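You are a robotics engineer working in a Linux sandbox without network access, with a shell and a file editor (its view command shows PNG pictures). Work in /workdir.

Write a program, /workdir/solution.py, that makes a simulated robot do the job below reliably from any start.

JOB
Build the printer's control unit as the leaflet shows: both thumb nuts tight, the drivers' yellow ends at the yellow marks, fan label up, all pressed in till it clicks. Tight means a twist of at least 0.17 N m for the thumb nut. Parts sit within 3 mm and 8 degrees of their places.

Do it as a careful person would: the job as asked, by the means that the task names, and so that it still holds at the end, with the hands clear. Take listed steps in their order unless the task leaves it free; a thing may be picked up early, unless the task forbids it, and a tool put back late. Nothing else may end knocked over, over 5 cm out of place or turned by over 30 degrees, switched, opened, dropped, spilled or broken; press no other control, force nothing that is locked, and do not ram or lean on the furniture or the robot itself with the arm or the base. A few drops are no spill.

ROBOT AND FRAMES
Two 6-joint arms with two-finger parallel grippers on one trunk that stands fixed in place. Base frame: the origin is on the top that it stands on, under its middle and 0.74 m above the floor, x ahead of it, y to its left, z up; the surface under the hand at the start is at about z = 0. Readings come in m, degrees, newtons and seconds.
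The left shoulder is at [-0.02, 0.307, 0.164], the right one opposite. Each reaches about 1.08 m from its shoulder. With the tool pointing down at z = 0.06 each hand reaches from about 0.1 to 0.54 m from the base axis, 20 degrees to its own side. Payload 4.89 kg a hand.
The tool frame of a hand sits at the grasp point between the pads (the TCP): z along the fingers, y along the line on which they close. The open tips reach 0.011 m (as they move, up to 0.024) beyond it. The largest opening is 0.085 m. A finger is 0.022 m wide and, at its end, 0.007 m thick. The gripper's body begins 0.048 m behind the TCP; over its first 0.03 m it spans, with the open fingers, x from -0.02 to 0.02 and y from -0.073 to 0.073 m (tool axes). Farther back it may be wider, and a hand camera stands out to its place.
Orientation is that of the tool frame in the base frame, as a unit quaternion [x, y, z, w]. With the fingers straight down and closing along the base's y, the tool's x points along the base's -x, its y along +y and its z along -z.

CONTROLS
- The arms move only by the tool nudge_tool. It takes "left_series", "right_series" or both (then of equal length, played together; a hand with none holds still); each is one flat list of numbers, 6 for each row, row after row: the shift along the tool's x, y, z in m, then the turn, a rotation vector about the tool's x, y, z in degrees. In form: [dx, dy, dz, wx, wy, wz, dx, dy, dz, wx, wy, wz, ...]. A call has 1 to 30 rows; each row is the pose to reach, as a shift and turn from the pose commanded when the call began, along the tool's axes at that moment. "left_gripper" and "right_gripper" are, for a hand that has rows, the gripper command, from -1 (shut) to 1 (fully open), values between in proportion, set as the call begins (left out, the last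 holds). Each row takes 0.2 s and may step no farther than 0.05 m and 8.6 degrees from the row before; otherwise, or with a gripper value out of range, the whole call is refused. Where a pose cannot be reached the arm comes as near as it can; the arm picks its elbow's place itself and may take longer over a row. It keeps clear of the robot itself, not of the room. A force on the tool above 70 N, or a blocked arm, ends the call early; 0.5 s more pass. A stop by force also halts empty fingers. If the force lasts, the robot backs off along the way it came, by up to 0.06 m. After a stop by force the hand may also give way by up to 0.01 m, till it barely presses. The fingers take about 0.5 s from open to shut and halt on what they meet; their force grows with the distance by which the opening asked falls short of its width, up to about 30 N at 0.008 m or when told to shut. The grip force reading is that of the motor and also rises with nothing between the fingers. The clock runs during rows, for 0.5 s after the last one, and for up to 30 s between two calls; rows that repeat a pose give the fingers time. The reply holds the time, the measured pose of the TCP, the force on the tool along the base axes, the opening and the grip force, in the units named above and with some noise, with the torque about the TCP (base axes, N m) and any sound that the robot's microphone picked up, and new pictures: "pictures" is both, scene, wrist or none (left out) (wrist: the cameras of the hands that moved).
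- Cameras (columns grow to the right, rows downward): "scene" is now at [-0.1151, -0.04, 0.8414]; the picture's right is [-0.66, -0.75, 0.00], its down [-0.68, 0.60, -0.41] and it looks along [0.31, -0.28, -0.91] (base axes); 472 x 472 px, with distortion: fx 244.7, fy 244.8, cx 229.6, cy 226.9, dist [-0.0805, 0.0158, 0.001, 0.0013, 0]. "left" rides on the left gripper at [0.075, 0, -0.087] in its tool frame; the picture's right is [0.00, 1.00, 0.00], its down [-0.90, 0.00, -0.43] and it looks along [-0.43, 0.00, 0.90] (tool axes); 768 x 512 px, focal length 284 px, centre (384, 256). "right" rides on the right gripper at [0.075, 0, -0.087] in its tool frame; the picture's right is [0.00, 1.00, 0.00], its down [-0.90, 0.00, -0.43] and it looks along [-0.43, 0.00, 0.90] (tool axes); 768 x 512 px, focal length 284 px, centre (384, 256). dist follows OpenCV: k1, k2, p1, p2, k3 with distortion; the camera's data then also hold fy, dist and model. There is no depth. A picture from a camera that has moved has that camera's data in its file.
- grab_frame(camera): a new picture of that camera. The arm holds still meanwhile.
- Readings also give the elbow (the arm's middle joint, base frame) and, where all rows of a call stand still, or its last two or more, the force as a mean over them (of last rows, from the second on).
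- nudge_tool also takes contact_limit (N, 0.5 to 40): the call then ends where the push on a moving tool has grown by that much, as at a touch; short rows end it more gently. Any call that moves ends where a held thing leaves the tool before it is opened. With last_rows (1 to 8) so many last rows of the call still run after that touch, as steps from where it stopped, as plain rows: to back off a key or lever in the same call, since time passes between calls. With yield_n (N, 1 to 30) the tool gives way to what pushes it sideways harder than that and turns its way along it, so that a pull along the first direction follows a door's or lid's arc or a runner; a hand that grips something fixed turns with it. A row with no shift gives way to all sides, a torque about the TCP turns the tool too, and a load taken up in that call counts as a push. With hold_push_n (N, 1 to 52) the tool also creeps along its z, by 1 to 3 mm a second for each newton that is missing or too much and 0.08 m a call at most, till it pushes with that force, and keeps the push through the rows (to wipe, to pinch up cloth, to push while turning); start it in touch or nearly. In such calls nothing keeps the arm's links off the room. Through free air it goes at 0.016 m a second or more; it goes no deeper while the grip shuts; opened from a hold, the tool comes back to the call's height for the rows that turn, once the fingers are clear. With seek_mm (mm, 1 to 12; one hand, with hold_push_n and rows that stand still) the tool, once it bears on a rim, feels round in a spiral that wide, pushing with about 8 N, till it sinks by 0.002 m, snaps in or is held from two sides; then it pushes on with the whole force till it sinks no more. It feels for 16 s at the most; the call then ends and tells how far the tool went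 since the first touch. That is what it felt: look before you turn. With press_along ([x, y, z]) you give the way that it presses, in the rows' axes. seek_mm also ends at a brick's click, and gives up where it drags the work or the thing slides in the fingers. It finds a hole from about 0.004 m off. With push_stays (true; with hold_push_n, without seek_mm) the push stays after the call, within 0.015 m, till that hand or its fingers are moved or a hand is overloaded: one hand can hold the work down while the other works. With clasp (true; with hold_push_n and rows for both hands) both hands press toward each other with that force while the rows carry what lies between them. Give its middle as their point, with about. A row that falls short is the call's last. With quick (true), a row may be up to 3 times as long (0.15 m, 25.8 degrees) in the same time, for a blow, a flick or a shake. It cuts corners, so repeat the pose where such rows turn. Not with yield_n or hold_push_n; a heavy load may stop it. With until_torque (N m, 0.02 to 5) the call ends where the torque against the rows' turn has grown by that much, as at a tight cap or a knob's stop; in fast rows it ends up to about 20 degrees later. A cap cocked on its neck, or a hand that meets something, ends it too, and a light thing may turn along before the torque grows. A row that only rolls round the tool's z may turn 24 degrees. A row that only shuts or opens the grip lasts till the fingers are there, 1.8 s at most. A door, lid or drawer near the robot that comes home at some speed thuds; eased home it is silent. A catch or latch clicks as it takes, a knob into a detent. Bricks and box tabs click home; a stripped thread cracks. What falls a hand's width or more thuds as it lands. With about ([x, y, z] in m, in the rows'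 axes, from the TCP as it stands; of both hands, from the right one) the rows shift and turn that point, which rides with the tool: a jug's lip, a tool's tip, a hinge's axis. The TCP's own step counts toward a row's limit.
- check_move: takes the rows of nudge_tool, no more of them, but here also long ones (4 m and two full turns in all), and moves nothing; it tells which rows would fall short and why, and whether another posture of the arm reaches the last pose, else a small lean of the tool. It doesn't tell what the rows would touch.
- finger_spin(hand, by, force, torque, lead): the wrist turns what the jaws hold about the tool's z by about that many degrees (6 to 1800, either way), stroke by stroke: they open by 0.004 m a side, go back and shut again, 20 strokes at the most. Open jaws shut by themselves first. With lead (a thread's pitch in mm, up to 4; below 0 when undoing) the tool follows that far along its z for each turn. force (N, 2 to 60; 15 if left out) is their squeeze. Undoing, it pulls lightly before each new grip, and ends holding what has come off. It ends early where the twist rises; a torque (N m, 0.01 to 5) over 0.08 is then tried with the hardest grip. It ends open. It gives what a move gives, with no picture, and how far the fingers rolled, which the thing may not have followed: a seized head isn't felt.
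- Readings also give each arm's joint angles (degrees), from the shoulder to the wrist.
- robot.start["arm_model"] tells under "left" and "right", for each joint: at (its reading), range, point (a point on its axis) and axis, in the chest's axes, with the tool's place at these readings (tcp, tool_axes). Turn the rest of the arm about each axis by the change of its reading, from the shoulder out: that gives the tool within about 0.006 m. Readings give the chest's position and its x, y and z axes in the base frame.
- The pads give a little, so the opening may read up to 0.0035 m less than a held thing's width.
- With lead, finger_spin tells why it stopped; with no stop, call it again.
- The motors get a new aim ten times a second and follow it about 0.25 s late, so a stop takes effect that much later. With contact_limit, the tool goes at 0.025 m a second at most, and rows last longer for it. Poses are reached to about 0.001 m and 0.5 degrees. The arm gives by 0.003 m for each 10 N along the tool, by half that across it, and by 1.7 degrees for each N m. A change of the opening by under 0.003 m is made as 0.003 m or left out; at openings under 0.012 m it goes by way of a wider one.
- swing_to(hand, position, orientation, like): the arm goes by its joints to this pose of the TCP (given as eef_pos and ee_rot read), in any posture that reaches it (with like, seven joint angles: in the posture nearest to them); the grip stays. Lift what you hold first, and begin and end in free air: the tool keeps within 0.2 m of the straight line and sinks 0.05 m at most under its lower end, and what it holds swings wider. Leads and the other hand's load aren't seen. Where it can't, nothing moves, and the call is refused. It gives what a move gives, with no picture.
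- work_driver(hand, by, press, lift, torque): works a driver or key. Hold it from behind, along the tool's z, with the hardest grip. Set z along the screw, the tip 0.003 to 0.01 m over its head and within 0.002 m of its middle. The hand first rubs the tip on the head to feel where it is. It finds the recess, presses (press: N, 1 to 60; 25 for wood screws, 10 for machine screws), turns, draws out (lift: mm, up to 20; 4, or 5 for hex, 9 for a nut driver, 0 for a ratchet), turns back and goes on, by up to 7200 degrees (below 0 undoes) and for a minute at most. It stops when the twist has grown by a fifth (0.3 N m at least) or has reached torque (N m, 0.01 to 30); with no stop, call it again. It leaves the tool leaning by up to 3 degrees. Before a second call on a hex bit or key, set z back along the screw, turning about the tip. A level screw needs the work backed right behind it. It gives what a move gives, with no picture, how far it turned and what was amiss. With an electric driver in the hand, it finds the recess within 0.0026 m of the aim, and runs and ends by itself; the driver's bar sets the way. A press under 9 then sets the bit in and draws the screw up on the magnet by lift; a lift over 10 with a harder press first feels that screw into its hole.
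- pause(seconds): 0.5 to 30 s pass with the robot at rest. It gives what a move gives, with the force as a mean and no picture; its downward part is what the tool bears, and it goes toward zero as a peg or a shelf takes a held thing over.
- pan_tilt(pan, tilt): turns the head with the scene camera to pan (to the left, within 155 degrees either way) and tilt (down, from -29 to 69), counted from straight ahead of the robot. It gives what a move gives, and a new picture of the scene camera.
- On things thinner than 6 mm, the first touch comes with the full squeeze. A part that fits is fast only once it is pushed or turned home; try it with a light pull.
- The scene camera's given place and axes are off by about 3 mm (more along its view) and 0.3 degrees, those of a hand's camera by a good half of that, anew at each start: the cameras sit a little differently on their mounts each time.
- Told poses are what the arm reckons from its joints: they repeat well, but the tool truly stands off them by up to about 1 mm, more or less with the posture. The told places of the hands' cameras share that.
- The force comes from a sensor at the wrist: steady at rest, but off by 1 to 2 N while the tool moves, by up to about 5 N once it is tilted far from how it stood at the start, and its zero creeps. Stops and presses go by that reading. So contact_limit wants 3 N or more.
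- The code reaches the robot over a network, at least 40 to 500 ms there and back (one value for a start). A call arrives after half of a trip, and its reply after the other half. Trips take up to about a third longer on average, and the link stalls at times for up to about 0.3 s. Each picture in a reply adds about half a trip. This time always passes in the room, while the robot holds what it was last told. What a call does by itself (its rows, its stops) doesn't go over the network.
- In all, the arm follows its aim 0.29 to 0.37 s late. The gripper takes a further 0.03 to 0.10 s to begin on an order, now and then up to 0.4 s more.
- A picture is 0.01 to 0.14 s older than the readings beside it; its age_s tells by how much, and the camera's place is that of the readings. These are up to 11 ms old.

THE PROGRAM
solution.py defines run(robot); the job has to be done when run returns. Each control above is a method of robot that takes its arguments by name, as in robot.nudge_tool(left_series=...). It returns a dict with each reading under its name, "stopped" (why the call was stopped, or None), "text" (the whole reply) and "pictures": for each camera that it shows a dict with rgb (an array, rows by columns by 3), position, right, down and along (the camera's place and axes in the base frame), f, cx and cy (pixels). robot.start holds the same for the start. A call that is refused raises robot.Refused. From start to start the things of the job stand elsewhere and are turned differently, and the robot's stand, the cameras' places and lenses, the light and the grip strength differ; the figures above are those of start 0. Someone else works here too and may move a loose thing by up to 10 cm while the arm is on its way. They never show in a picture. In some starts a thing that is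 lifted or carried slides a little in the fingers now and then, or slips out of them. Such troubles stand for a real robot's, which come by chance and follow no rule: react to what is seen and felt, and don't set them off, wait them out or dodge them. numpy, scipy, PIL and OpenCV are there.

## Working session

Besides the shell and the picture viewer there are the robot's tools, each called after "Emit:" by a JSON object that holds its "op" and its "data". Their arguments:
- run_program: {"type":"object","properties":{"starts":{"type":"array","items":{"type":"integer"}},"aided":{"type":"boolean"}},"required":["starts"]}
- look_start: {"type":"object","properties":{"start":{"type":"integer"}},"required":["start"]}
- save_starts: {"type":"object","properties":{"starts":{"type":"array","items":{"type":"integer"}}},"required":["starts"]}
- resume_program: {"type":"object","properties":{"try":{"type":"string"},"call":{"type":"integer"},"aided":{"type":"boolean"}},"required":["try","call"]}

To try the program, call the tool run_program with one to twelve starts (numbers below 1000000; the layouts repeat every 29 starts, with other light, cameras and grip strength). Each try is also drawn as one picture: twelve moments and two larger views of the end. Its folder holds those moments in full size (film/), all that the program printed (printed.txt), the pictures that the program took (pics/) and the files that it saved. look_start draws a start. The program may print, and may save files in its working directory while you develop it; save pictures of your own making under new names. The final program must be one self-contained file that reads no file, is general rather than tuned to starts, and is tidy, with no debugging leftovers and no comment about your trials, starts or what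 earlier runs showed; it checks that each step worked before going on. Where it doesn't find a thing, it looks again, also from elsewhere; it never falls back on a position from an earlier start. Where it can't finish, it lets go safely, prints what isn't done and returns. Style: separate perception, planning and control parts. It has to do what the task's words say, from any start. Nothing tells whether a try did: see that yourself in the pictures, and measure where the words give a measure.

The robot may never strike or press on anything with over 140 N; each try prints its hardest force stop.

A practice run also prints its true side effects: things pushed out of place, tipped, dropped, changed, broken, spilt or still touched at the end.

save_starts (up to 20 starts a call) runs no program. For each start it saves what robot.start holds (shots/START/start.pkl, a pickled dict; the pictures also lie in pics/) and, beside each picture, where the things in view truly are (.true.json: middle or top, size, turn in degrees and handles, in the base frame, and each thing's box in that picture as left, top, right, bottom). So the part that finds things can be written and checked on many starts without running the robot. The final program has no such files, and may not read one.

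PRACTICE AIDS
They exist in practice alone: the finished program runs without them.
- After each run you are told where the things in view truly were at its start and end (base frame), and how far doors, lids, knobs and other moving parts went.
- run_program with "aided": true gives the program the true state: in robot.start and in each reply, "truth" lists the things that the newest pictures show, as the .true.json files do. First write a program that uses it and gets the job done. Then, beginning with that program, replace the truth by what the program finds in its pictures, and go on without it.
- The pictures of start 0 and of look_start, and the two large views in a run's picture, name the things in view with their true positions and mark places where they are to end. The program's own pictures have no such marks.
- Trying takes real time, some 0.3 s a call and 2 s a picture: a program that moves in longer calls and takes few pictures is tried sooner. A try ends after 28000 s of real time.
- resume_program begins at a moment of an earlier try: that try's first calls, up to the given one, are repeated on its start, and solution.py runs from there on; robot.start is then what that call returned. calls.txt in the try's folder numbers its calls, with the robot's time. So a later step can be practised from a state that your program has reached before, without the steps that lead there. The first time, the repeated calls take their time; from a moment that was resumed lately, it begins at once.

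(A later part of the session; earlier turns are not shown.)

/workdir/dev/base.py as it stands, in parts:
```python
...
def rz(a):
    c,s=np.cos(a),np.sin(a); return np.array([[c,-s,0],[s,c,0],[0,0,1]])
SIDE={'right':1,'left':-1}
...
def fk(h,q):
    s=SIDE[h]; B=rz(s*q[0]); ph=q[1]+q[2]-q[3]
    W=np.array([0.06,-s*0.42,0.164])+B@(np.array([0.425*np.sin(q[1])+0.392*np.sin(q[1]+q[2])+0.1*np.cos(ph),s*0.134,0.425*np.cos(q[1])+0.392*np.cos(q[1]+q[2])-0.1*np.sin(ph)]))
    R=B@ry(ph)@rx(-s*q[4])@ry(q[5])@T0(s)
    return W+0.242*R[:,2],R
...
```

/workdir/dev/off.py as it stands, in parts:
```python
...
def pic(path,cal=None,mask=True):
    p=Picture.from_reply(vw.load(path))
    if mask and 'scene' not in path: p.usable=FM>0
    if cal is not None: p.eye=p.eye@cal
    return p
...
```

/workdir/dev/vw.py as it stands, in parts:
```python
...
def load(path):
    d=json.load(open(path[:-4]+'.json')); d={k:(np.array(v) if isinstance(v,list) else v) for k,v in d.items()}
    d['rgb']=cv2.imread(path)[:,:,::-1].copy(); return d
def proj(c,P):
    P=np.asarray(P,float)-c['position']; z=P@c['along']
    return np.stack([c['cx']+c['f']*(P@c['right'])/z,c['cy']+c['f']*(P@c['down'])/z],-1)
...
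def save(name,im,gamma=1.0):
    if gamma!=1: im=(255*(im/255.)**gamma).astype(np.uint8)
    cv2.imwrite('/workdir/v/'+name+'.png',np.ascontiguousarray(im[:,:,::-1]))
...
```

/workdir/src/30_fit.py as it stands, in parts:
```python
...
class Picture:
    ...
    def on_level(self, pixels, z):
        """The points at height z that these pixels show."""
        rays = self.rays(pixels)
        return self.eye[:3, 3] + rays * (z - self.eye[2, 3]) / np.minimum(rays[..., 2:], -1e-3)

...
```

View /workdir/v/a.png

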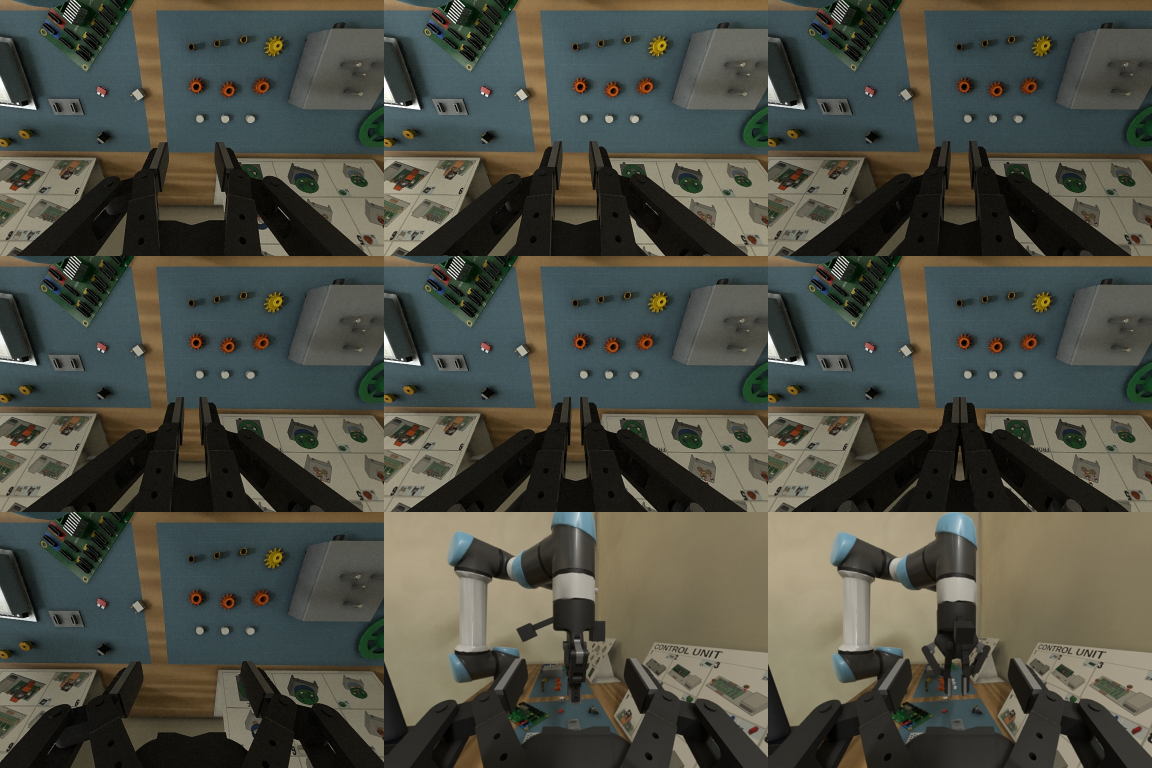

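View /workdir/v/b.png

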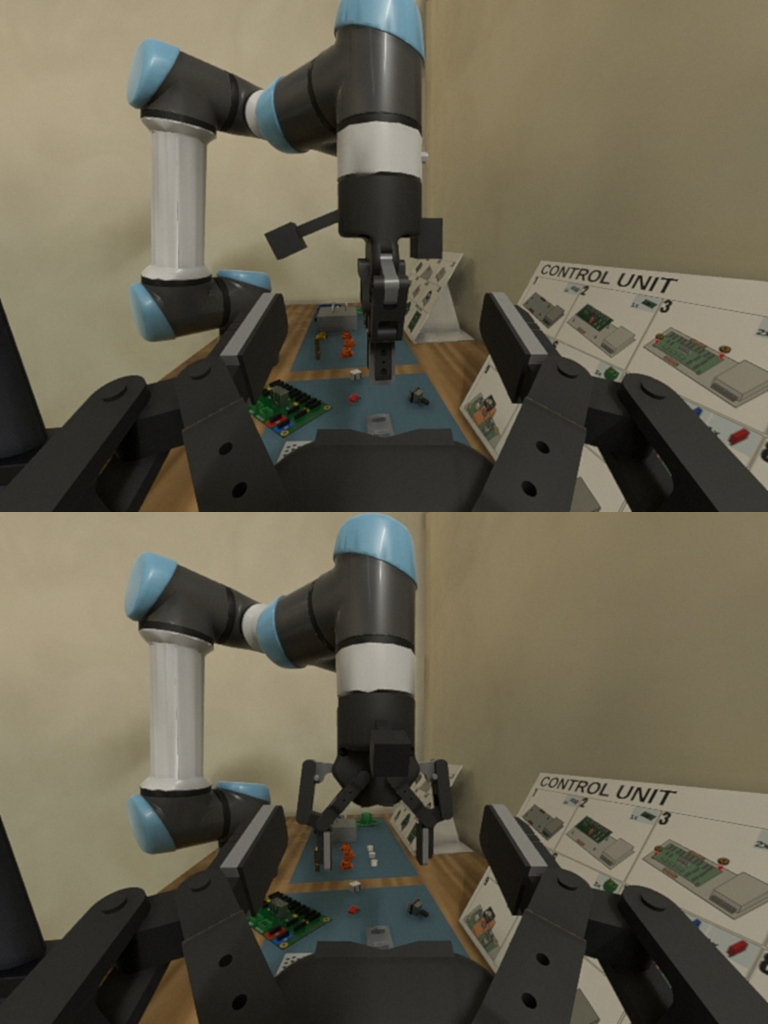

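```bash
cd /workdir; cat runs/007_start1/calls.txt | tail -12 | cut -c1-260; python -c "
import sys; sys.path.insert(0,'dev'); import vw,cv2,numpy as np
P='runs/007_start1/pics/'
ims=[]
for n,x in [('052_right',-0.05),('057_right',-0.03),('054_right',-0.03)]:
    c=vw.load(P+n+'.png')
    X,Z=np.meshgrid(np.arange(-0.12,0.12,0.0005),np.arange(0.24,-0.04,-0.0005))
    Pp=np.stack([0.33+X,np.full_like(X,x),0.2+Z],-1)
    uv=vw.proj(c,Pp).astype(np.float32); im=cv2.remap(c['rgb'],uv[...,0],uv[...,1],cv2.INTER_CUBIC)
    im=(255*(im/255.)**.6).astype(np.uint8)
    for k in range(0,480,40): im[::4,k]=(255,0,0)
    for k in range(0,560,40): im[k,::4]=(255,0,0)
    im[480,:]=(0,255,0); im[:,240]=(0,255,0)
    ims.append(im)
vw.save('a',np.hstack(ims))
"
```

```text
35 40.5 s nudge_tool
36 41.5 s nudge_tool
37 42.8 s nudge_tool
38 44.5 s nudge_tool
39 48.8 s swing_to
40 52.1 s nudge_tool
41 54.3 s nudge_tool
42 59.1 s nudge_tool
43 62.7 s nudge_tool
44 62.8 s grab_frame
45 64.7 s nudge_tool
46 64.9 s grab_frame
```

View /workdir/v/a.png

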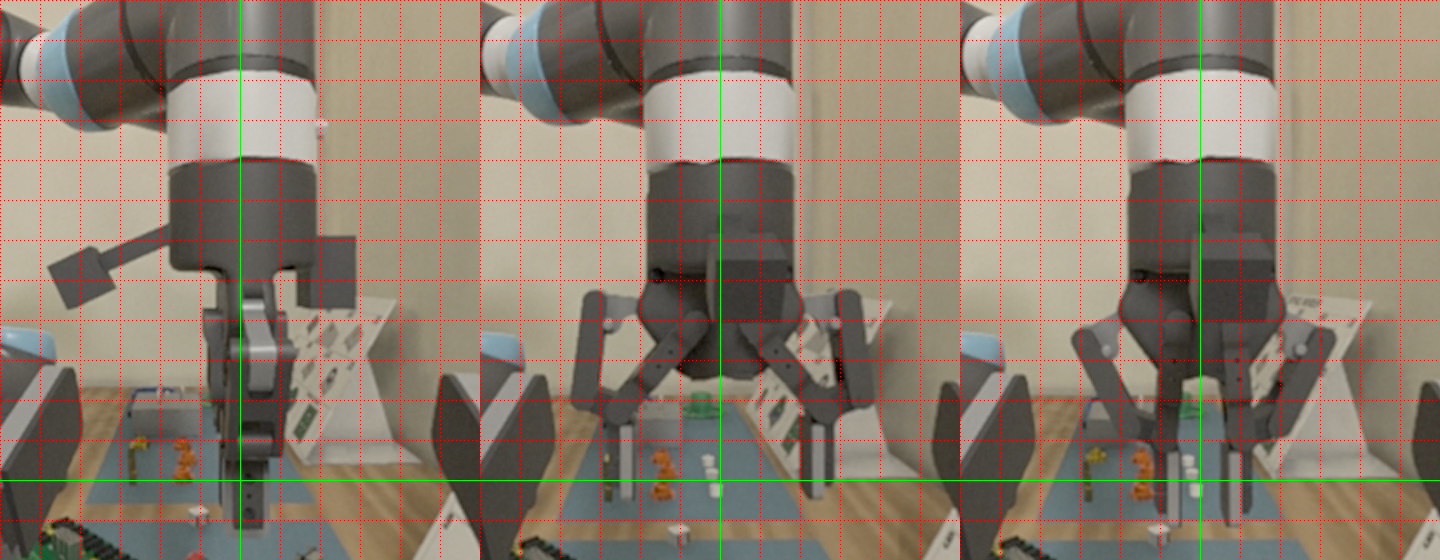

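```bash
cd /workdir; cat > dev/t6.py <<'E'
import pickle,re,sys,numpy as np,collections
exec(open('/workdir/dev/base.py').read())
R=pickle.load(open('runs/007_start0/oracle.pkl','rb'))
c=collections.Counter()
for Q,t in R: c[re.sub(r'[\d, ]+',' ',t)[:200]]+=1
for k,v in c.most_common(20): print(v,k)
k=0
for Q,t in R:
    if 'short' in t and k<8: print(t); k+=1
E
python dev/t6.py
```

```text
230 every row is in reach
46 right hand would fall short: row (row : joint at its end ( is at the shoulder); short by . m and . degrees; another posture of the arm reaches the last pose)
22 right hand would fall short: row (row : the arm would meet the robot's body; short by . m and . degrees; no clear posture reaches the last pose from here; it does with the tool turned by [- . - . . ] 
21 right hand would fall short: row (row : the arm would meet the robot's body; short by . m and . degrees; no clear posture reaches the last pose from here)
19 right hand would fall short: row (row : the arm would meet the robot's body; short by . m and . degrees; no clear posture reaches the last pose from here; it does with the tool turned by [- . . . ] de
16 right hand would fall short: row (row : the arm would meet the robot's body; short by . m and . degrees; no clear posture reaches the last pose from here; it does with the tool turned by [ . . . ] deg
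13 right hand would fall short: row (row : the arm would meet the robot's body; short by . m and . degrees; another posture of the arm reaches the last pose)
7 right hand would fall short: row (row : the arm would meet the robot's body; short by . m and . degrees; no clear posture reaches the last pose from here; it does with the tool turned by [- . . - . ] 
7 right hand would fall short: row (row : the arm would meet the robot's body; short by . m and . degrees; no clear posture reaches the last pose from here; it does with the tool turned by [ . - . . ] d
4 right hand would fall short: row (row : the arm would meet the other arm; short by . m and . degrees; no clear posture reaches the last pose from here)
4 right hand would fall short: row (row : the arm would meet the robot's body; short by . m and . degrees; no clear posture reaches the last pose from here; it does with the tool turned by [ . - . - . ]
3 right hand would fall short: row (row : the arm would meet the robot's body; short by . m and . degrees; no clear posture reaches the last pose from here; it does with the tool turned by [ . . - . ] d
3 right hand would fall short: row (row : the arm would meet the robot's body; short by . m and . degrees; no clear posture reaches the last pose from here; it does with the tool turned by [- . - . - . 
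2 right hand would fall short: row (row : joint at its end ( is at the shoulder); short by . m and . degrees; no clear posture reaches the last pose from here)
1 right hand would fall short: row (row : joint at its end ( is at the shoulder); short by . m and . degrees; no clear posture reaches the last pose from here; it does with the tool turned by [ . . . ] 
1 right hand would fall short: row (row : joint at its end ( is at the shoulder); short by . m and . degrees; no clear posture reaches the last pose from here; it does with the tool turned by [ . - . . 
1 right hand would fall short: row (row : the arm would meet the other arm; short by . m and . degrees; no clear posture reaches the last pose from here; it does with the tool turned by [ . . - . ] degr
right hand would fall short: row 15, 16, 17, 18, 19, 20, 21, 22, 23, 24, 25, 26, 27, 28, 29, 30 (row 15: the arm would meet the robot's body; short by 0.004 m and 2.0 degrees; no clear posture reaches the last pose from here)
right hand would fall short: row 29, 30 (row 29: joint 6 at its end (1 is at the shoulder); short by 0.002 m and 51.0 degrees; another posture of the arm reaches the last pose)
right hand would fall short: row 21, 22, 23, 24, 25, 26, 27, 28, 29, 30 (row 21: joint 6 at its end (1 is at the shoulder); short by 0.006 m and 96.0 degrees; another posture of the arm reaches the last pose)
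right hand would fall short: row 21, 22, 23, 24, 25, 26, 27, 28, 29, 30 (row 21: the arm would meet the robot's body; short by 0.014 m and 4.0 degrees; no clear posture reaches the last pose from here; it does with the tool turned by [-14.0, -6.0, 0.0] degrees about the base axes)
right hand would fall short: row 30 (row 30: the arm would meet the robot's body; short by 0.014 m and 2.0 degrees; no clear posture reaches the last pose from here; it does with the tool turned by [-1.0, 14.0, -5.0] degrees about the base axes)
right hand would fall short: row 29, 30 (row 29: the arm would meet the robot's body; short by 0.02 m and 4.0 degrees; no clear posture reaches the last pose from here; it does with the tool turned by [1.0, 15.0, 0.0] degrees about the base axes)
right hand would fall short: row 28, 29, 30 (row 28: the arm would meet the robot's body; short by 0.012 m and 1.0 degrees; no clear posture reaches the last pose from here; it does with the tool turned by [12.0, 27.0, 0.0] degrees about the base axes)
right hand would fall short: row 17, 18, 19, 20, 21, 22, 23, 24, 25, 26, 27, 28, 29, 30 (row 17: the arm would meet the robot's body; short by 0.009 m and 1.0 degrees; no clear posture reaches the last pose from here; it does with the tool turned by [-12.0, -27.0, 0.0] degrees about the base axes)
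```

```bash
cd /workdir; cat > dev/t6.py <<'E'
import pickle,re,sys,numpy as np,collections
exec(open('/workdir/dev/base.py').read())
np.set_printoptions(precision=0,suppress=True,linewidth=170)
R=pickle.load(open('runs/007_start0/oracle.pkl','rb'))
J=[];B=[];good=[]
for Q,t in R:
    m=re.search(r'\(row (\d+): (.*?)[;(]',t)
    if not m: good+=list(Q); continue
    i=int(m.group(1))-1; good+=list(Q[:i])
    if 'joint' in m.group(2): J.append((m.group(2),np.degrees(Q[i-1]),np.degrees(Q[i])))
    else: B.append((m.group(2),Q[i-1],Q[i]))
for j in J[:52]: print(j[0][:8],j[1],j[2])
good=np.array(good); print(np.degrees(good.min(0)),np.degrees(good.max(0)))
pickle.dump((good,B),open('dev/oracle2.pkl','wb'))
E
python dev/t6.py; python -c "
import pickle
s=pickle.load(open('/workdir/shots/0/start.pkl','rb'))
print([j['range'] for j in s['arm_model']['right']['joints']] if 'joints' in s['arm_model']['right'] else s['arm_model']['right'])
print([j['range'] for j in s['arm_model']['left']['joints']] if 'joints' in s['arm_model']['left'] else s['arm_model']['left'])"
```

```text
joint 6  [-48. -41. 148. 107.  90. 127.] [-49. -42. 149. 107.  90. 133.]
joint 6  [-83. -17. 144. 109.  99.  96.] [-85. -17. 145. 109.  99. 102.]
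joint 6  [  51.   -1.  114.  113.   90. -123.] [  54.    0.  113.  113.   90. -127.]
joint 6  [-124.  -21.  149.  127.   90.   54.] [-128.  -21.  149.  128.   90.   56.]
joint 6  [  29.  -14.  147.  133.   90. -144.] [  32.  -14.  148.  134.   90. -149.]
joint 6  [  63.  -26.  153.  128.   90. -114.] [  67.  -26.  154.  128.   90. -117.]
joint 6  [ 85. -24. 141. 118. 119. -90.] [ 89. -24. 142. 118. 120. -92.]
joint 6  [-75.   1. 127. 110. 104. 104.] [-77.   2. 127. 110. 105. 110.]
joint 6  [  41.  -17.  145.  128.   90. -134.] [  44.  -17.  146.  128.   90. -139.]
joint 6  [-22. -20. 140. 120.  90. 153.] [-22. -20. 141. 121.  90. 159.]
joint 6  [  58.    3.  137.  140.   90. -117.] [  61.    4.  138.  141.   90. -120.]
joint 6  [  57.  -18.  150.  132.   90. -116.] [  61.  -18.  151.  133.   90. -120.]
joint 6  [  58.  -10.  131.  121.   90. -120.] [  61.  -10.  131.  121.   90. -124.]
joint 6  [-86. -14. 140. 126.  90.  94.] [-88. -13. 140. 127.  90.  99.]
joint 6  [-140.  -32.  147.  115.   90.   38.] [-144.  -32.  148.  116.   90.   41.]
joint 6  [  41.  -15.  125.   87.   71. -138.] [  43.  -15.  125.   86.   70. -141.]
joint 6  [-88. -29. 153. 124.  90.  90.] [-90. -30. 154. 124.  90.  96.]
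joint 6  [-75. -23. 149. 126.  90. 102.] [-76. -23. 150. 127.  90. 107.]
joint 6  [  60.  -33.  148.  130.  114. -118.] [  63.  -34.  149.  131.  115. -121.]
joint 6  [  65.   -6.  122.  116.   90. -110.] [  68.   -6.  122.  116.   90. -113.]
joint 6  [-84. -20. 146. 113. 112.  97.] [-87. -20. 147. 113. 113. 102.]
joint 6  [-85. -21. 140. 119.  90.  94.] [-87. -21. 141. 120.  90.  99.]
joint 6  [  30.   -5.  139.  108.   82. -151.] [  32.   -4.  139.  108.   82. -155.]
joint 6  [  43.    1.  110.   90.   86. -131.] [  47.    2.  109.   89.   85. -136.]
joint 6  [-91.  -8. 137. 130.  90.  87.] [-94.  -7. 138. 131.  90.  93.]
joint 6  [  44.    5.  131.  136.   90. -136.] [  46.    6.  131.  137.   90. -141.]
joint 6  [ 83. -27. 144. 118.  90. -93.] [ 87. -27. 145. 118.  90. -95.]
joint 6  [  28.    0.  136.  112.   86. -147.] [  30.    1.  137.  112.   86. -152.]
joint 6  [-108.  -16.  136.  120.   90.   64.] [-112.  -16.  137.  121.   90.   68.]
joint 6  [-26. -15. 151. 136.  90. 153.] [-26. -15. 152. 137.  90. 159.]
joint 6  [-95. -40. 147. 107.  90.  83.] [-98. -41. 148. 107.  90.  88.]
joint 6  [-81.  13. 113.  87. 104. 102.] [-84.  14. 112.  86. 105. 109.]
joint 6  [-75. -31. 150. 119.  90. 104.] [-76. -31. 150. 119.  90. 109.]
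joint 6  [-75.  -3. 134. 115. 109. 100.] [-77.  -2. 134. 115. 109. 105.]
joint 6  [-144.  -10.  138.  104.   74.   29.] [-148.   -9.  138.  103.   74.   31.]
joint 6  [-83. -20. 144. 124.  90.  96.] [-86. -20. 145. 125.  90. 103.]
joint 6  [  44.  -10.  138.  128.   90. -132.] [  47.   -9.  138.  129.   90. -136.]
joint 6  [-81. -18. 145. 127.  90.  92.] [-84. -18. 146. 128.  90.  99.]
joint 6  [  32.  -40.  144.  104.   90. -147.] [  35.  -41.  145.  104.   90. -152.]
joint 6  [  63.    9.  121.  130.   90. -116.] [  67.   10.  121.  131.   90. -120.]
joint 6  [  31.  -23.  142.  119.   90. -147.] [  34.  -24.  143.  119.   90. -152.]
joint 6  [-66. -41. 150. 109.  90. 109.] [-67. -42. 151. 109.  90. 114.]
joint 6  [  42.    3.  124.  105.   87. -134.] [  45.    4.  124.  105.   87. -139.]
joint 6  [-55. -41. 145. 104.  90. 120.] [-56. -42. 146. 104.  90. 127.]
joint 6  [  64.   -3.  134.  131.   90. -111.] [  67.   -3.  135.  132.   90. -114.]
joint 6  [-74. -12. 140. 129.  90. 101.] [-76. -11. 141. 130.  90. 107.]
joint 6  [-78. -21. 138. 118.  90.  93.] [-81. -21. 139. 118.  90.  99.]
joint 6  [  53.   12.  110.  102.   74. -124.] [  57.   13.  109.  102.   73. -127.]
joint 6  [-80. -21. 147. 126.  90.  98.] [-83. -21. 148. 127.  90. 103.]
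joint 6  [-96. -37. 150. 128.  77.  85.] [-100.  -38.  151.  129.   76.   90.]
[-151.  -65.   75.   58.   39. -172.] [ 97.  45. 160. 236. 150. 175.]
{'at': [-88.51, 3.16, 0.0, 99.66, 102.84, 89.95, -88.68], 'range': [[-170.0, 170.0], [-95.0, 112.0], [0.0, 0.0], [2.0, 164.0], [-66.0, 273.0], [-170.0, 170.0], [-175.0, 175.0]], 'point': [[0.06, -0.42, 0.0], [0.198, -0.4164, 0.0], [0.198, -0.4164, 0.0], [0.0676, -0.4432, 0.4244], [0.0775, -0.8253, 0.3374], [0.2045, -0.822, 0.3374], [0.2072, -0.922, 0.2374]], 'axis': [[0.0, 0.0, 1.0], [0.9997, 0.026, 0.0], [0.0, 0.0, 0.0], [0.9997, 0.026, 0.0], [-0.9997, -0.026, 0.0], [-0.026, 0.9997, -0.0003], [0.0009, -0.0003, -1.0]], 'slides': [False, False, False, False, False, False, False], 'tcp': [0.2073, -0.922, 0.0954], 'tool_axes': [[-1.0, -0.0029, -0.0009], [-0.0029, 1.0, -0.0003], [0.0009, -0.0003, -1.0]]}
{'at': [35.17, 29.05, 0.0, 62.26, 91.29, 90.0, 35.22], 'range': [[-170.0, 170.0], [-95.0, 112.0], [0.0, 0.0], [2.0, 164.0], [-66.0, 273.0], [-170.0, 170.0], [-175.0, 175.0]], 'point': [[0.06, 0.42, 0.0], [-0.0195, 0.3072, 0.0], [-0.0195, 0.3072, 0.0], [0.2247, 0.2954, 0.3716], [0.545, 0.0696, 0.3626], [0.4719, -0.0342, 0.3626], [0.5536, -0.0918, 0.2626]], 'axis': [[0.0, 0.0, -1.0], [0.576, 0.8174, 0.0], [0.0, 0.0, 0.0], [0.576, 0.8174, 0.0], [-0.576, -0.8174, 0.0], [0.8174, -0.576, -0.0003], [0.0003, -0.0002, 1.0]], 'slides': [False, False, False, False, False, False, False], 'tcp': [0.5535, -0.0917, 0.1205], 'tool_axes': [[-1.0, -0.0009, 0.0003], [-0.0009, 1.0, 0.0002], [-0.0003, 0.0002, -1.0]]}
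```

```bash
cd /workdir; cat > dev/t7.py <<'E'
import pickle,re,sys,numpy as np,collections
exec(open('/workdir/dev/base.py').read())
np.set_printoptions(precision=3,suppress=True,linewidth=190)
good,B=pickle.load(open('dev/oracle2.pkl','rb'))
def seg(a,b,n): return np.linspace(a,b,n)
def links(h,q):
    s=SIDE[h]; Bm=rz(s*q[0]); ph=q[1]+q[2]-q[3]; O=np.array([0.06,-s*0.42,0.164])
    P=lambda r,l,z:O+Bm@np.array([r,s*l,z])
    e=(0.425*np.sin(q[1]),0.425*np.cos(q[1])); w=(e[0]+0.392*np.sin(q[1]+q[2]),e[1]+0.392*np.cos(q[1]+q[2])); c=(w[0]+0.1*np.cos(ph),w[1]-0.1*np.sin(ph))
    p,R=fk(h,q); T=lambda x,y,z:p+R@np.array([x,y,z])
    fixed={'base':seg(O-[0,0,0.164],O,12),'should':seg(P(0,0.04,0),P(0,0.16,0),10),'upper':seg(P(0,0.138,0),P(e[0],0.138,e[1]),30),'pole':seg([-0.03,0,0],[-0.03,0,0.8],50)}
    mov={'fore':seg(P((e[0]+w[0])/2,0.007,(e[1]+w[1])/2),P(w[0],0.007,w[1]),15),'w1':seg(P(w[0],0.0,w[1]),P(w[0],0.134,w[1]),10),'w2':seg(P(w[0]-0.04*np.cos(ph),0.134,w[1]+0.04*np.sin(ph)),P(c[0],0.134,c[1]),10),'w3':seg(T(0,0,-0.28),T(0,0,-0.11),12),
         'cam':seg(T(0.08,0,-0.1),T(0.08,0,-0.1),1),'box':seg(T(-0.045,0,-0.1),T(-0.045,0,-0.1),1),'link':np.vstack([seg(T(0,s*0.062,-0.09),T(0,s*0.062,-0.04),4) for s in(-1,1)]),'pad':np.vstack([seg(T(0,s*0.046,-0.03),T(0,s*0.046,0),3) for s in(-1,1)])}
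    return fixed,mov
def dist(q):
    f,m=links('right',q)
    return {(a,b):np.sqrt(((f[a][:,None]-m[b][None])**2).sum(-1).min()) for a in f for b in m}
G=[dist(q) for q in good[::1]]
keys=list(G[0]); Gm=np.array([[g[k] for k in keys] for g in G]); mn=Gm.min(0)
for k,v in zip(keys,mn):
    if v<0.17: print(k,round(v,3))
cnt=collections.defaultdict(list)
for why,q0,q1 in B:
    d=dist(q1); v=np.array([d[k] for k in keys])-mn; v[mn>0.17]=1; i=v.argmin(); cnt[keys[i],why[-12:]].append(round(float(v[i]),3))
    if v[i]>0.005 : print(why[-12:],keys[i],round(v[i],3),np.degrees(q1).round(),fk('right',q1)[0])
for k,v in cnt.items(): print(k,sorted(v))
E
python dev/t7.py
```

```text
('base', 'fore') 0.146
('base', 'w1') 0.145
('base', 'cam') 0.104
('base', 'box') 0.167
('base', 'link') 0.1
('base', 'pad') 0.106
('should', 'fore') 0.149
('should', 'w1') 0.145
('should', 'w2') 0.109
('should', 'w3') 0.141
('should', 'cam') 0.082
('should', 'box') 0.104
('should', 'link') 0.082
('should', 'pad') 0.087
('upper', 'fore') 0.147
('upper', 'w1') 0.134
('upper', 'w2') 0.098
('upper', 'w3') 0.141
('upper', 'cam') 0.101
('upper', 'box') 0.107
('upper', 'link') 0.098
('upper', 'pad') 0.094
('pole', 'fore') 0.159
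('pole', 'w1') 0.037
('pole', 'w2') 0.031
('pole', 'w3') 0.033
('pole', 'cam') 0.046
('pole', 'box') 0.036
('pole', 'link') 0.034
('pole', 'pad') 0.048
robot's body ('pole', 'pad') 0.005 [ 72.  -3. 131. 127.  90. 136.] [ 0.055 -0.01   0.108]
robot's body ('pole', 'cam') 0.011 [ 79.   4. 141. 145. 120.  90.] [ 0.117 -0.072  0.056]
robot's body ('upper', 'fore') 0.006 [ 91.  -3. 156. 160. 114. -95.] [ 0.019 -0.136  0.034]
robot's body ('upper', 'fore') 0.014 [-29.  -9. 152. 115. 102. 159.] [ 0.232 -0.419  0.015]
robot's body ('upper', 'fore') 0.012 [  69.   -1.  152.  191.  126. -128.] [ 0.205 -0.067  0.156]
robot's body ('upper', 'fore') 0.019 [  81.   -3.  148.  175.  131. -113.] [ 0.145 -0.051  0.157]
robot's body ('upper', 'fore') 0.033 [-80.   3. 141. 104. 114. 109.] [ 0.128 -0.602  0.039]
he other arm ('pole', 'fore') 0.041 [ 73.  25.  97.  71. 109. 148.] [ 0.119 -0.027  0.114]
robot's body ('pole', 'w2') 0.02 [ 77.  11. 131. 119. 107. -33.] [ 0.072 -0.089  0.022]
robot's body ('upper', 'fore') 0.03 [-47. -24. 143.  96. 108. 138.] [ 0.221 -0.507  0.113]
robot's body ('pole', 'cam') 0.028 [ 73.   6. 137. 118. 107. 148.] [ 0.076 -0.141  0.019]
robot's body ('upper', 'fore') 0.006 [-35.  48. 156. 240. 139.  43.] [ 0.299 -0.652  0.023]
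robot's body ('pole', 'w3') 0.007 [ 76.  13. 142. 160. 130. -75.] [ 0.172 -0.056  0.047]
robot's body ('upper', 'fore') 0.025 [-58. -23. 145.  99.  97. 127.] [ 0.236 -0.499  0.085]
robot's body ('upper', 'fore') 0.014 [ 79.  47. 151. 239. 124.  20.] [ 0.134 -0.032 -0.005]
robot's body ('pole', 'pad') 0.034 [ 43.  19. 136. 123.  38.  48.] [0.068 0.029 0.03 ]
he other arm ('pole', 'fore') 0.054 [ 71.  29.  90.  68. 106. 143.] [0.134 0.011 0.125]
robot's body ('upper', 'fore') 0.009 [-133.  -26.  154.  114.   68.   44.] [ 0.111 -0.693  0.06 ]
robot's body ('pole', 'link') 0.032 [ 68.  10. 130. 140.  90. -20.] [0.092 0.025 0.041]
robot's body ('pole', 'box') 0.009 [ 77.  -2. 144. 142.  90. -63.] [ 0.    -0.073  0.037]
robot's body ('base', 'pad') 0.019 [-84.  -6. 148. 105. 128. 115.] [ 0.062 -0.586  0.069]
he other arm ('upper', 'fore') 0.088 [ 69.  42.  73.  61. 104. -10.] [0.171 0.078 0.09 ]
robot's body ('pole', 'w3') 0.01 [ 76.   9. 143. 142. 133. -61.] [ 0.165 -0.12   0.046]
robot's body ('upper', 'link') 0.005 [-100.  -50.  149.   98.   90.  -75.] [ 0.164 -0.602  0.137]
robot's body ('pole', 'cam') 0.023 [ 72.   4. 133. 111. 100. 149.] [ 0.061 -0.123  0.043]
robot's body ('upper', 'fore') 0.007 [  51.  -50.  156.  106.   90. -131.] [ 0.051 -0.217  0.09 ]
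robot's body ('base', 'pad') 0.022 [-65.  -3. 142.  93. 115. 129.] [ 0.15  -0.544  0.071]
robot's body ('upper', 'fore') 0.042 [-35.  -0. 136.  81. 104. 158.] [ 0.216 -0.439  0.092]
he other arm ('pole', 'fore') 0.06 [ 70.  26. 103.  85. 111. 125.] [ 0.151 -0.024  0.066]
robot's body ('pole', 'w1') 0.01 [ 77.  21. 119.  87.  98.  -7.] [ 0.02  -0.135  0.036]
robot's body ('pole', 'w3') 0.023 [ 76.  27. 145. 187. 139.  54.] [ 0.201 -0.061  0.023]
robot's body ('upper', 'link') 0.006 [-108.  -34.  153.   95.   74.   27.] [ 0.217 -0.582  0.074]
robot's body ('pole', 'w1') 0.013 [ 77.  21. 125. 143. 120. -86.] [0.15  0.038 0.026]
he other arm ('pole', 'pad') 0.025 [ 73.  29.  88.  57. 100. 174.] [ 0.088 -0.012  0.152]
robot's body ('pole', 'pad') 0.023 [ 56.  19. 122.  90.  75.   6.] [ 0.05  -0.085  0.037]
robot's body ('upper', 'pad') 0.005 [-65. -14. 143.  78.  95.  -7.] [ 0.198 -0.446  0.101]
(('should', 'pad'), "robot's body") [-0.01, -0.009, -0.005, -0.005, 0.0]
(('upper', 'link'), "robot's body") [-0.011, -0.01, -0.005, -0.004, -0.003, -0.003, -0.003, -0.002, -0.002, -0.001, -0.0, -0.0, 0.001, 0.002, 0.003, 0.005, 0.005, 0.006]
(('pole', 'w3'), "robot's body") [-0.01, -0.008, -0.004, -0.004, 0.001, 0.002, 0.007, 0.01, 0.023]
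(('pole', 'fore'), "robot's body") [-0.025, -0.016]
(('pole', 'pad'), "robot's body") [-0.023, -0.005, -0.005, -0.001, 0.005, 0.023, 0.034]
(('upper', 'cam'), "robot's body") [-0.008, -0.007, -0.006, -0.005, -0.005, -0.004, -0.004, -0.003, -0.003, -0.002, -0.001, -0.001, -0.001, -0.0, -0.0, 0.0, 0.001, 0.003, 0.003]
(('pole', 'cam'), "robot's body") [-0.013, 0.004, 0.011, 0.023, 0.028]
(('base', 'w1'), "robot's body") [-0.008, -0.003, -0.001]
(('upper', 'fore'), "robot's body") [0.001, 0.001, 0.001, 0.001, 0.001, 0.001, 0.001, 0.002, 0.006, 0.006, 0.007, 0.009, 0.012, 0.014, 0.014, 0.019, 0.025, 0.03, 0.033, 0.042]
(('should', 'link'), "robot's body") [-0.004]
(('pole', 'fore'), 'he other arm') [0.041, 0.054, 0.06]
(('pole', 'w2'), "robot's body") [0.02]
(('base', 'box'), "robot's body") [-0.01]
(('should', 'w2'), "robot's body") [-0.008]
(('should', 'cam'), "robot's body") [-0.008]
(('base', 'pad'), "robot's body") [-0.01, -0.006, -0.002, 0.001, 0.019, 0.022]
(('pole', 'link'), "robot's body") [0.032]
(('pole', 'box'), "robot's body") [-0.018, 0.004, 0.009]
(('upper', 'w2'), "robot's body") [-0.001]
(('upper', 'fore'), 'he other arm') [0.088]
(('pole', 'w1'), "robot's body") [-0.016, -0.016, 0.01, 0.013]
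(('upper', 'box'), "robot's body") [-0.006]
(('should', 'box'), "robot's body") [-0.007]
(('upper', 'pad'), "robot's body") [-0.01, 0.0, 0.002, 0.005]
(('pole', 'pad'), 'he other arm') [0.025]
(('base', 'cam'), "robot's body") [-0.007]
```

```bash
cd /workdir; python -c "
import sys; sys.path.insert(0,'dev'); import vw,cv2,numpy as np
a=vw.load('runs/007_start1/pics/052_scene.png')['rgb']; b=vw.load('shots/3/pics/000_scene.png')['rgb']
vw.save('a',cv2.resize(np.hstack([a,b]),None,fx=1.7,fy=1.7,interpolation=cv2.INTER_CUBIC),0.75)
"; ls runs/007_start0 runs/007_start0/film runs/005_start1/pics
```

```text
runs/005_start1/pics:
000_left.json
000_left.png
000_right.json
000_right.png
000_scene.json
000_scene.png
002_left.json
002_left.png
003_left.json
003_left.png
005_left.json
005_left.png
007_left.json
007_left.png
009_left.json
009_left.png
010_left.json
010_left.png
013_left.json
013_left.png
014_left.json
014_left.png
016_left.json
016_left.png
017_left.json
017_left.png
022_left.json
022_left.png
023_left.json
023_left.png
025_left.json
025_left.png
026_left.json
026_left.png
031_left.json
031_left.png
032_left.json
032_left.png
034_left.json
034_left.png
035_left.json
035_left.png
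040_left.json
040_left.png
041_left.json
041_left.png
043_left.json
043_left.png
044_left.json
044_left.png
049_left.json
049_left.png
050_left.json
050_left.png
052_left.json
052_left.png
053_left.json
053_left.png
054_left.json
054_left.png
056_left.json
056_left.png
061_right.json
061_right.png
062_right.json
062_right.png
064_right.json
064_right.png

runs/007_start0:
calls.txt
film
film.png
log.txt
oracle.pkl
pics
printed.txt
solution.py

runs/007_start0/film:
00_0s.png
01_9s.png
02_9s.png
03_14s.png
04_19s.png
05_24s.png
06_24s.png
07_29s.png
08_34s.png
09_39s.png
10_39s.png
11_41s.png
```

View /workdir/v/a.png

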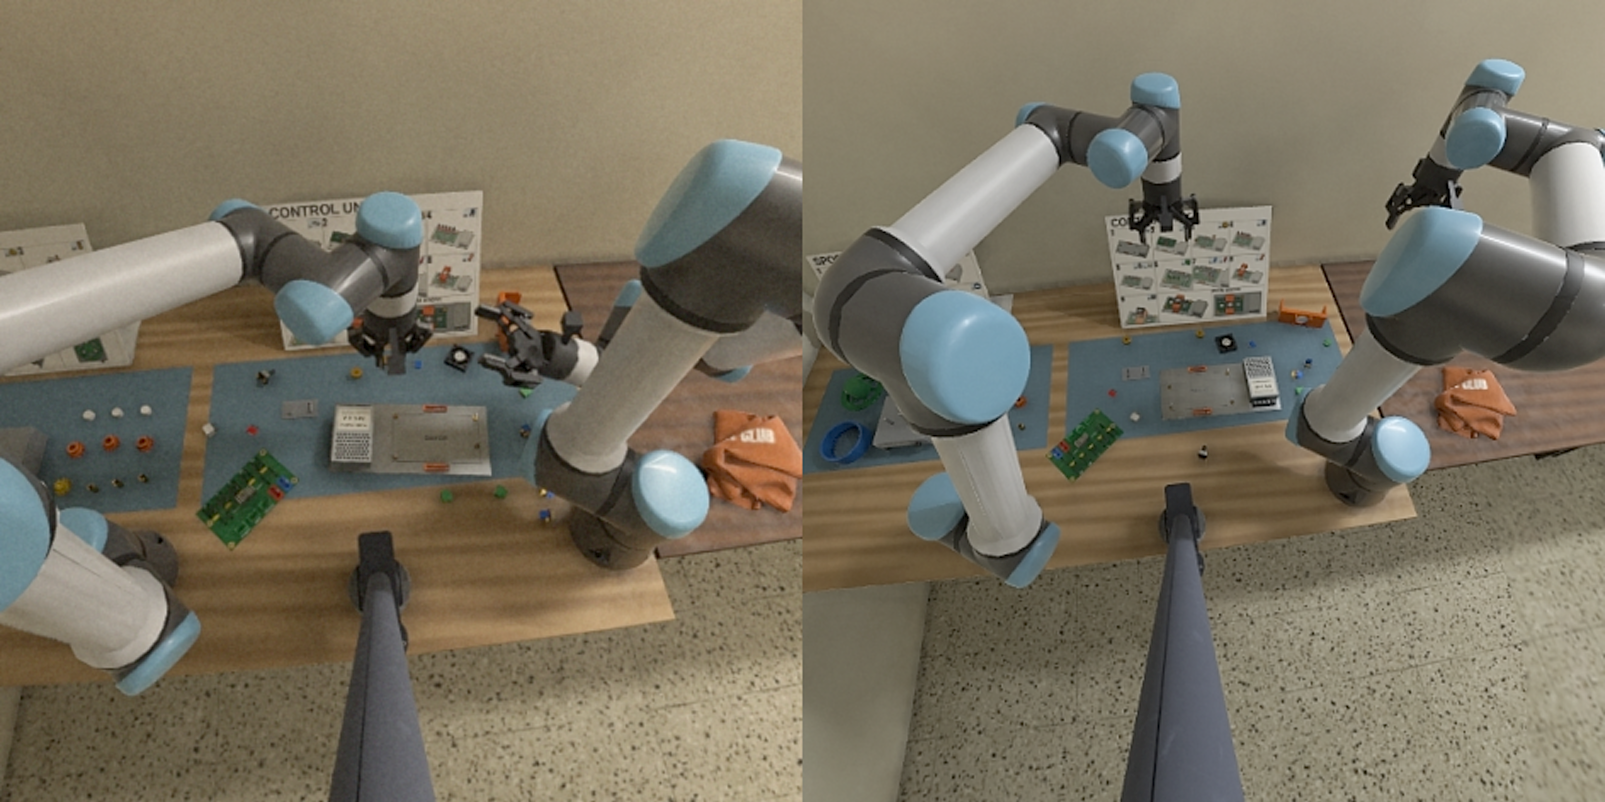

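```bash
cd /workdir; cat > dev/t8.py <<'E'
exec(open('/workdir/dev/off.py').read())
p=pic('runs/007_start1/pics/052_scene.png'); print(p.eye)
c=vw.load('runs/007_start1/pics/052_scene.png')
K=np.array([[c['f'],0,c['cx']],[0,c['fy'],c['cy']],[0,0,1]])
for n,u,v in [('foot',379,587),('footL',350,587),('footR',409,587),('block front',376,533),('poletop',380,575),('pole L',333,800),('pole R',435,800)]:
    w=cv2.undistortPoints(np.array([[[u/1.7,v/1.7]]]),K,np.array(c['dist']),P=np.array([[c['f'],0,c['cx']],[0,c['f'],c['cy']],[0,0,1]]))[0,0]
    print(n,p.on_level(w,0),p.on_level(w,0.04),p.on_level(w,0.6))
E
python dev/t8.py
```

```text
[[-0.101 -0.861  0.499 -0.094]
 [-0.995  0.087 -0.051 -0.007]
 [-0.    -0.501 -0.865  0.848]
 [ 0.     0.     0.     1.   ]]
foot [0.007 0.001 0.   ] [0.002 0.001 0.04 ] [-0.064 -0.005  0.6  ]
footL [0.012 0.049 0.   ] [0.007 0.047 0.04 ] [-0.063  0.01   0.6  ]
footR [ 0.002 -0.049  0.   ] [-0.003 -0.047  0.04 ] [-0.066 -0.019  0.6  ]
block front [ 0.097 -0.002  0.   ] [ 0.088 -0.002  0.04 ] [-0.038 -0.005  0.6  ]
poletop [ 0.026 -0.003  0.   ] [ 0.02  -0.003  0.04 ] [-0.059 -0.006  0.6  ]
pole L [-0.277  0.094  0.   ] [-0.269  0.089  0.04 ] [-0.147  0.023  0.6  ]
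pole R [-0.292 -0.051  0.   ] [-0.282 -0.049  0.04 ] [-0.151 -0.02   0.6  ]
```

```bash
cd /workdir; cat > dev/t7.py <<'E'
import pickle,re,sys,numpy as np,collections
exec(open('/workdir/dev/base.py').read())
np.set_printoptions(precision=3,suppress=True,linewidth=190)
good,B=pickle.load(open('dev/oracle2.pkl','rb'))
def seg(a,b,n): return np.linspace(a,b,n)
def links(h,q):
    s=SIDE[h]; Bm=rz(s*q[0]); ph=q[1]+q[2]-q[3]; O=np.array([0.06,-s*0.42,0.164])
    P=lambda r,l,z:O+Bm@np.array([r,s*l,z])
    e=(0.425*np.sin(q[1]),0.425*np.cos(q[1])); w=(e[0]+0.392*np.sin(q[1]+q[2]),e[1]+0.392*np.cos(q[1]+q[2])); c=(w[0]+0.1*np.cos(ph),w[1]-0.1*np.sin(ph))
    p,R=fk(h,q); T=lambda x,y,z:p+R@np.array([x,y,z])
    fixed={'base':seg(O-[0,0,0.164],O,12),'should':seg(P(0,0.04,0),P(0,0.16,0),10),'upper':seg(P(0,0.138,0),P(e[0],0.138,e[1]),30),'pole':seg([-0.12,0,0],[-0.12,0,0.8],50),'foot':seg([-0.12,0,0.02],[0.06,0,0.02],10),
      'FORE':seg(P(e[0],0.007,e[1]),P(w[0],0.007,w[1]),30),'W1':seg(P(w[0],0.0,w[1]),P(w[0],0.134,w[1]),10)}
    mov={'fore':seg(P((e[0]+w[0])/2,0.007,(e[1]+w[1])/2),P(w[0],0.007,w[1]),15),'w1':seg(P(w[0],0.0,w[1]),P(w[0],0.134,w[1]),10),'w2':seg(P(w[0]-0.04*np.cos(ph),0.134,w[1]+0.04*np.sin(ph)),P(c[0],0.134,c[1]),10),'w3':seg(T(0,0,-0.28),T(0,0,-0.11),12),
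         'cam':seg(T(0.08,0,-0.1),T(0.08,0,-0.1),1),'box':seg(T(-0.045,0,-0.1),T(-0.045,0,-0.1),1),'link':np.vstack([seg(T(0,s*0.062,-0.09),T(0,s*0.062,-0.04),4) for s in(-1,1)]),'pad':np.vstack([seg(T(0,s*0.046,-0.03),T(0,s*0.046,0),3) for s in(-1,1)])}
    return fixed,mov
def dist(q):
    f,m=links('right',q)
    return {(a,b):np.sqrt(((f[a][:,None]-m[b][None])**2).sum(-1).min()) for a in f for b in m if not (a in('FORE','W1') and b in('fore','w1','w2','w3')) and (a,b)!=('upper','fore')}
G=[dist(q) for q in good[::1]]
keys=list(G[0]); Gm=np.array([[g[k] for k in keys] for g in G]); mn=Gm.min(0)
print({k:round(float(v),3) for k,v in zip(keys,mn) if v<0.17})
cnt=collections.defaultdict(list)
for why,q0,q1 in B:
    if 'other' in why: continue
    d=dist(q1); v=np.array([d[k] for k in keys])-mn; v[mn>0.17]=1; i=v.argmin(); cnt[keys[i]].append(round(float(v[i]),3))
    if v[i]>0.008 : print(keys[i],round(v[i],3),np.degrees(q1).round(),fk('right',q1)[0],fk('right',q1)[1][:,2])
E
python dev/t7.py
```

```text
{('base', 'fore'): 0.146, ('base', 'w1'): 0.145, ('base', 'cam'): 0.104, ('base', 'box'): 0.167, ('base', 'link'): 0.1, ('base', 'pad'): 0.106, ('should', 'fore'): 0.149, ('should', 'w1'): 0.145, ('should', 'w2'): 0.109, ('should', 'w3'): 0.141, ('should', 'cam'): 0.082, ('should', 'box'): 0.104, ('should', 'link'): 0.082, ('should', 'pad'): 0.087, ('upper', 'w1'): 0.134, ('upper', 'w2'): 0.098, ('upper', 'w3'): 0.141, ('upper', 'cam'): 0.101, ('upper', 'box'): 0.107, ('upper', 'link'): 0.098, ('upper', 'pad'): 0.094, ('pole', 'w1'): 0.119, ('pole', 'w2'): 0.096, ('pole', 'w3'): 0.078, ('pole', 'cam'): 0.091, ('pole', 'box'): 0.098, ('pole', 'link'): 0.09, ('pole', 'pad'): 0.102, ('foot', 'w2'): 0.138, ('foot', 'w3'): 0.088, ('foot', 'cam'): 0.059, ('foot', 'box'): 0.053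, ('foot', 'link'): 0.019, ('foot', 'pad'): 0.016, ('FORE', 'cam'): 0.066, ('FORE', 'box'): 0.092, ('FORE', 'link'): 0.084, ('FORE', 'pad'): 0.131, ('W1', 'cam'): 0.064, ('W1', 'box'): 0.091, ('W1', 'link'): 0.083, ('W1', 'pad'): 0.128}
('pole', 'w3') 0.013 [ 81.  -5. 134. 114. 116. 120.] [ 0.08  -0.109  0.105] [ 0.407 -0.29  -0.866]
('pole', 'pad') 0.034 [ 72.  -3. 131. 127.  90. 136.] [ 0.055 -0.01   0.108] [ 0.  0. -1.]
('pole', 'w3') 0.031 [ 79.   4. 141. 145. 120.  90.] [ 0.117 -0.072  0.056] [ 0.49  -0.097 -0.866]
('pole', 'w2') 0.035 [ 78.   4. 139. 127. 114. -54.] [ 0.089 -0.121  0.033] [ 0.351 -0.335 -0.874]
('upper', 'w2') 0.023 [ 91.  -3. 156. 160. 114. -95.] [ 0.019 -0.136  0.034] [ 0.403  0.128 -0.906]
('base', 'box') 0.016 [-29.  -9. 152. 115. 102. 159.] [ 0.232 -0.419  0.015] [-0.498  0.048 -0.866]
('W1', 'link') 0.03 [  69.   -1.  152.  191.  126. -128.] [ 0.205 -0.067  0.156] [ 0.729  0.268 -0.629]
('W1', 'link') 0.025 [  81.   -3.  148.  175.  131. -113.] [ 0.145 -0.051  0.157] [ 0.706  0.267 -0.656]
('W1', 'box') 0.051 [-80.   3. 141. 104. 114. 109.] [ 0.128 -0.602  0.039] [-0.497  0.502 -0.708]
('pole', 'w2') 0.014 [ 81.   2. 135. 143. 116. -97.] [ 0.097 -0.014  0.101] [ 0.453  0.035 -0.891]
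('foot', 'box') 0.017 [ 77.  11. 131. 119. 107. -33.] [ 0.072 -0.089  0.022] [ 0.191 -0.429 -0.883]
('base', 'box') 0.035 [-47. -24. 143.  96. 108. 138.] [ 0.221 -0.507  0.113] [-0.481  0.06  -0.874]
('pole', 'pad') 0.012 [ 77.  -1. 122. 121.  90. -64.] [0.023 0.029 0.147] [ 0.  0. -1.]
('foot', 'box') 0.03 [ 76.  13. 142. 160. 130. -75.] [ 0.172 -0.056  0.047] [ 0.638 -0.086 -0.765]
('pole', 'w2') 0.021 [ 80.  12. 138. 154. 116. -90.] [ 0.101 -0.024  0.031] [ 0.438 -0.013 -0.899]
('base', 'box') 0.03 [-58. -23. 145.  99.  97. 127.] [ 0.236 -0.499  0.085] [-0.306  0.268 -0.913]
('upper', 'w1') 0.037 [-133.  -26.  154.  114.   68.   44.] [ 0.111 -0.693  0.06 ] [ 0.43  -0.088 -0.898]
('foot', 'pad') 0.019 [ 68.  10. 130. 140.  90. -20.] [0.092 0.025 0.041] [ 0.  0. -1.]
('pole', 'w1') 0.015 [ 80.   2. 127. 113. 114. -54.] [ 0.089 -0.068  0.102] [ 0.362 -0.323 -0.874]
('base', 'pad') 0.019 [-84.  -6. 148. 105. 128. 115.] [ 0.062 -0.586  0.069] [-0.669  0.396 -0.63 ]
('pole', 'pad') 0.034 [ 75.   1. 124. 125.  90. 112.] [0.043 0.028 0.121] [ 0.  0. -1.]
('FORE', 'cam') 0.019 [ 76.   9. 143. 142. 133. -61.] [ 0.165 -0.12   0.046] [ 0.635 -0.29  -0.717]
('pole', 'pad') 0.024 [ 57. -12. 136. 106.  66.  52.] [ 0.005 -0.072  0.118] [-0.5   -0.015 -0.866]
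('foot', 'cam') 0.016 [ 72.   4. 133. 111. 100. 149.] [ 0.061 -0.123  0.043] [ 0.025 -0.469 -0.883]
('foot', 'w3') 0.023 [ 67.   8. 138. 146.  90.  97.] [ 0.083 -0.016  0.018] [ 0.  0. -1.]
('upper', 'w3') 0.015 [  51.  -50.  156.  106.   90. -131.] [ 0.051 -0.217  0.09 ] [ 0.  0. -1.]
('base', 'pad') 0.022 [-65.  -3. 142.  93. 115. 129.] [ 0.15  -0.544  0.071] [-0.66   0.403 -0.634]
('upper', 'pad') 0.044 [-35.  -0. 136.  81. 104. 158.] [ 0.216 -0.439  0.092] [-0.789  0.259 -0.558]
('pole', 'cam') 0.031 [ 73.   7. 122. 129.  90.  36.] [0.065 0.056 0.097] [ 0.  0. -1.]
('pole', 'pad') 0.024 [ 74.  -4. 142. 138.  90. -38.] [ 0.021 -0.061  0.054] [ 0.  0. -1.]
('pole', 'w1') 0.015 [ 77.  21. 125. 143. 120. -86.] [0.15  0.038 0.026] [ 0.48  -0.141 -0.866]
('pole', 'w1') 0.021 [ 78.   8. 131.  90. 105. -14.] [ 0.033 -0.203  0.062] [ 0.112 -0.761 -0.639]
('pole', 'pad') 0.03 [ 51.   6. 124.  95.  38.  48.] [0.024 0.052 0.156] [-0.836  0.225 -0.5  ]
('foot', 'w3') 0.02 [ 56.  19. 122.  90.  75.   6.] [ 0.05  -0.085  0.037] [-0.637 -0.468 -0.613]
```

```bash
cd /workdir; cat > dev/truth.py <<'E'
import json,glob,collections
def truth(k):
    out={}
    for f in glob.glob(f'/workdir/shots/{k}/pics/*.true.json'):
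        d=json.load(open(f)); d=d['things'] if isinstance(d,dict) and 'things' in d else d
        for t in d: out[t['name'],tuple(t['centre'])]=t
    return list(out.values())
E
python -c "
import sys; sys.path.insert(0,'dev'); from truth import *
print(open('shots/0/pics/000_left.true.json').read()[:600])
c=collections.defaultdict(collections.Counter)
import re
for k in range(29):
    for t in truth(k): c[re.sub(r' ?\d+$','',t['name'])][(t.get('tilt'),tuple(t['size']),tuple(t.get('foot_top_z',())))]+=1
for n,v in c.items(): print(n,sum(v.values()),v.most_common(3))
"
```

```text
{"time_s": 0.0, "things": [{"name": "controller chassis", "centre": [0.31, -0.488, 0.02], "size": [0.304, 0.146, 0.04], "yaw": -90.0, "tilt": 0, "foot_top_z": [0.0, 0.04], "box": [0, 0, 144, 22]}, {"name": "control board", "centre": [0.102, -0.225, 0.014], "size": [0.17, 0.1, 0.028], "yaw": -144.0, "tilt": 0, "foot_top_z": [0.0, 0.028]}, {"name": "stepper driver", "centre": [0.164, -0.6, 0.007], "size": [0.015, 0.021, 0.024], "yaw": 54.0, "tilt": 97, "foot_top_z": [-0.002, 0.017]}, {"name": "stepper driver", "centre": [0.09, -0.649, 0.007], "size": [0.015, 0.021, 0.024], "yaw": 177.0, "tilt": Traceback (most recent call last):
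  File "<string>", line 7, in <module>
    for t in truth(k): c[re.sub(r' ?\d+$','',t['name'])][(t.get('tilt'),tuple(t['size']),tuple(t.get('foot_top_z',())))]+=1
                                                                              ~^^^^^^^^
KeyError: 'size'
```

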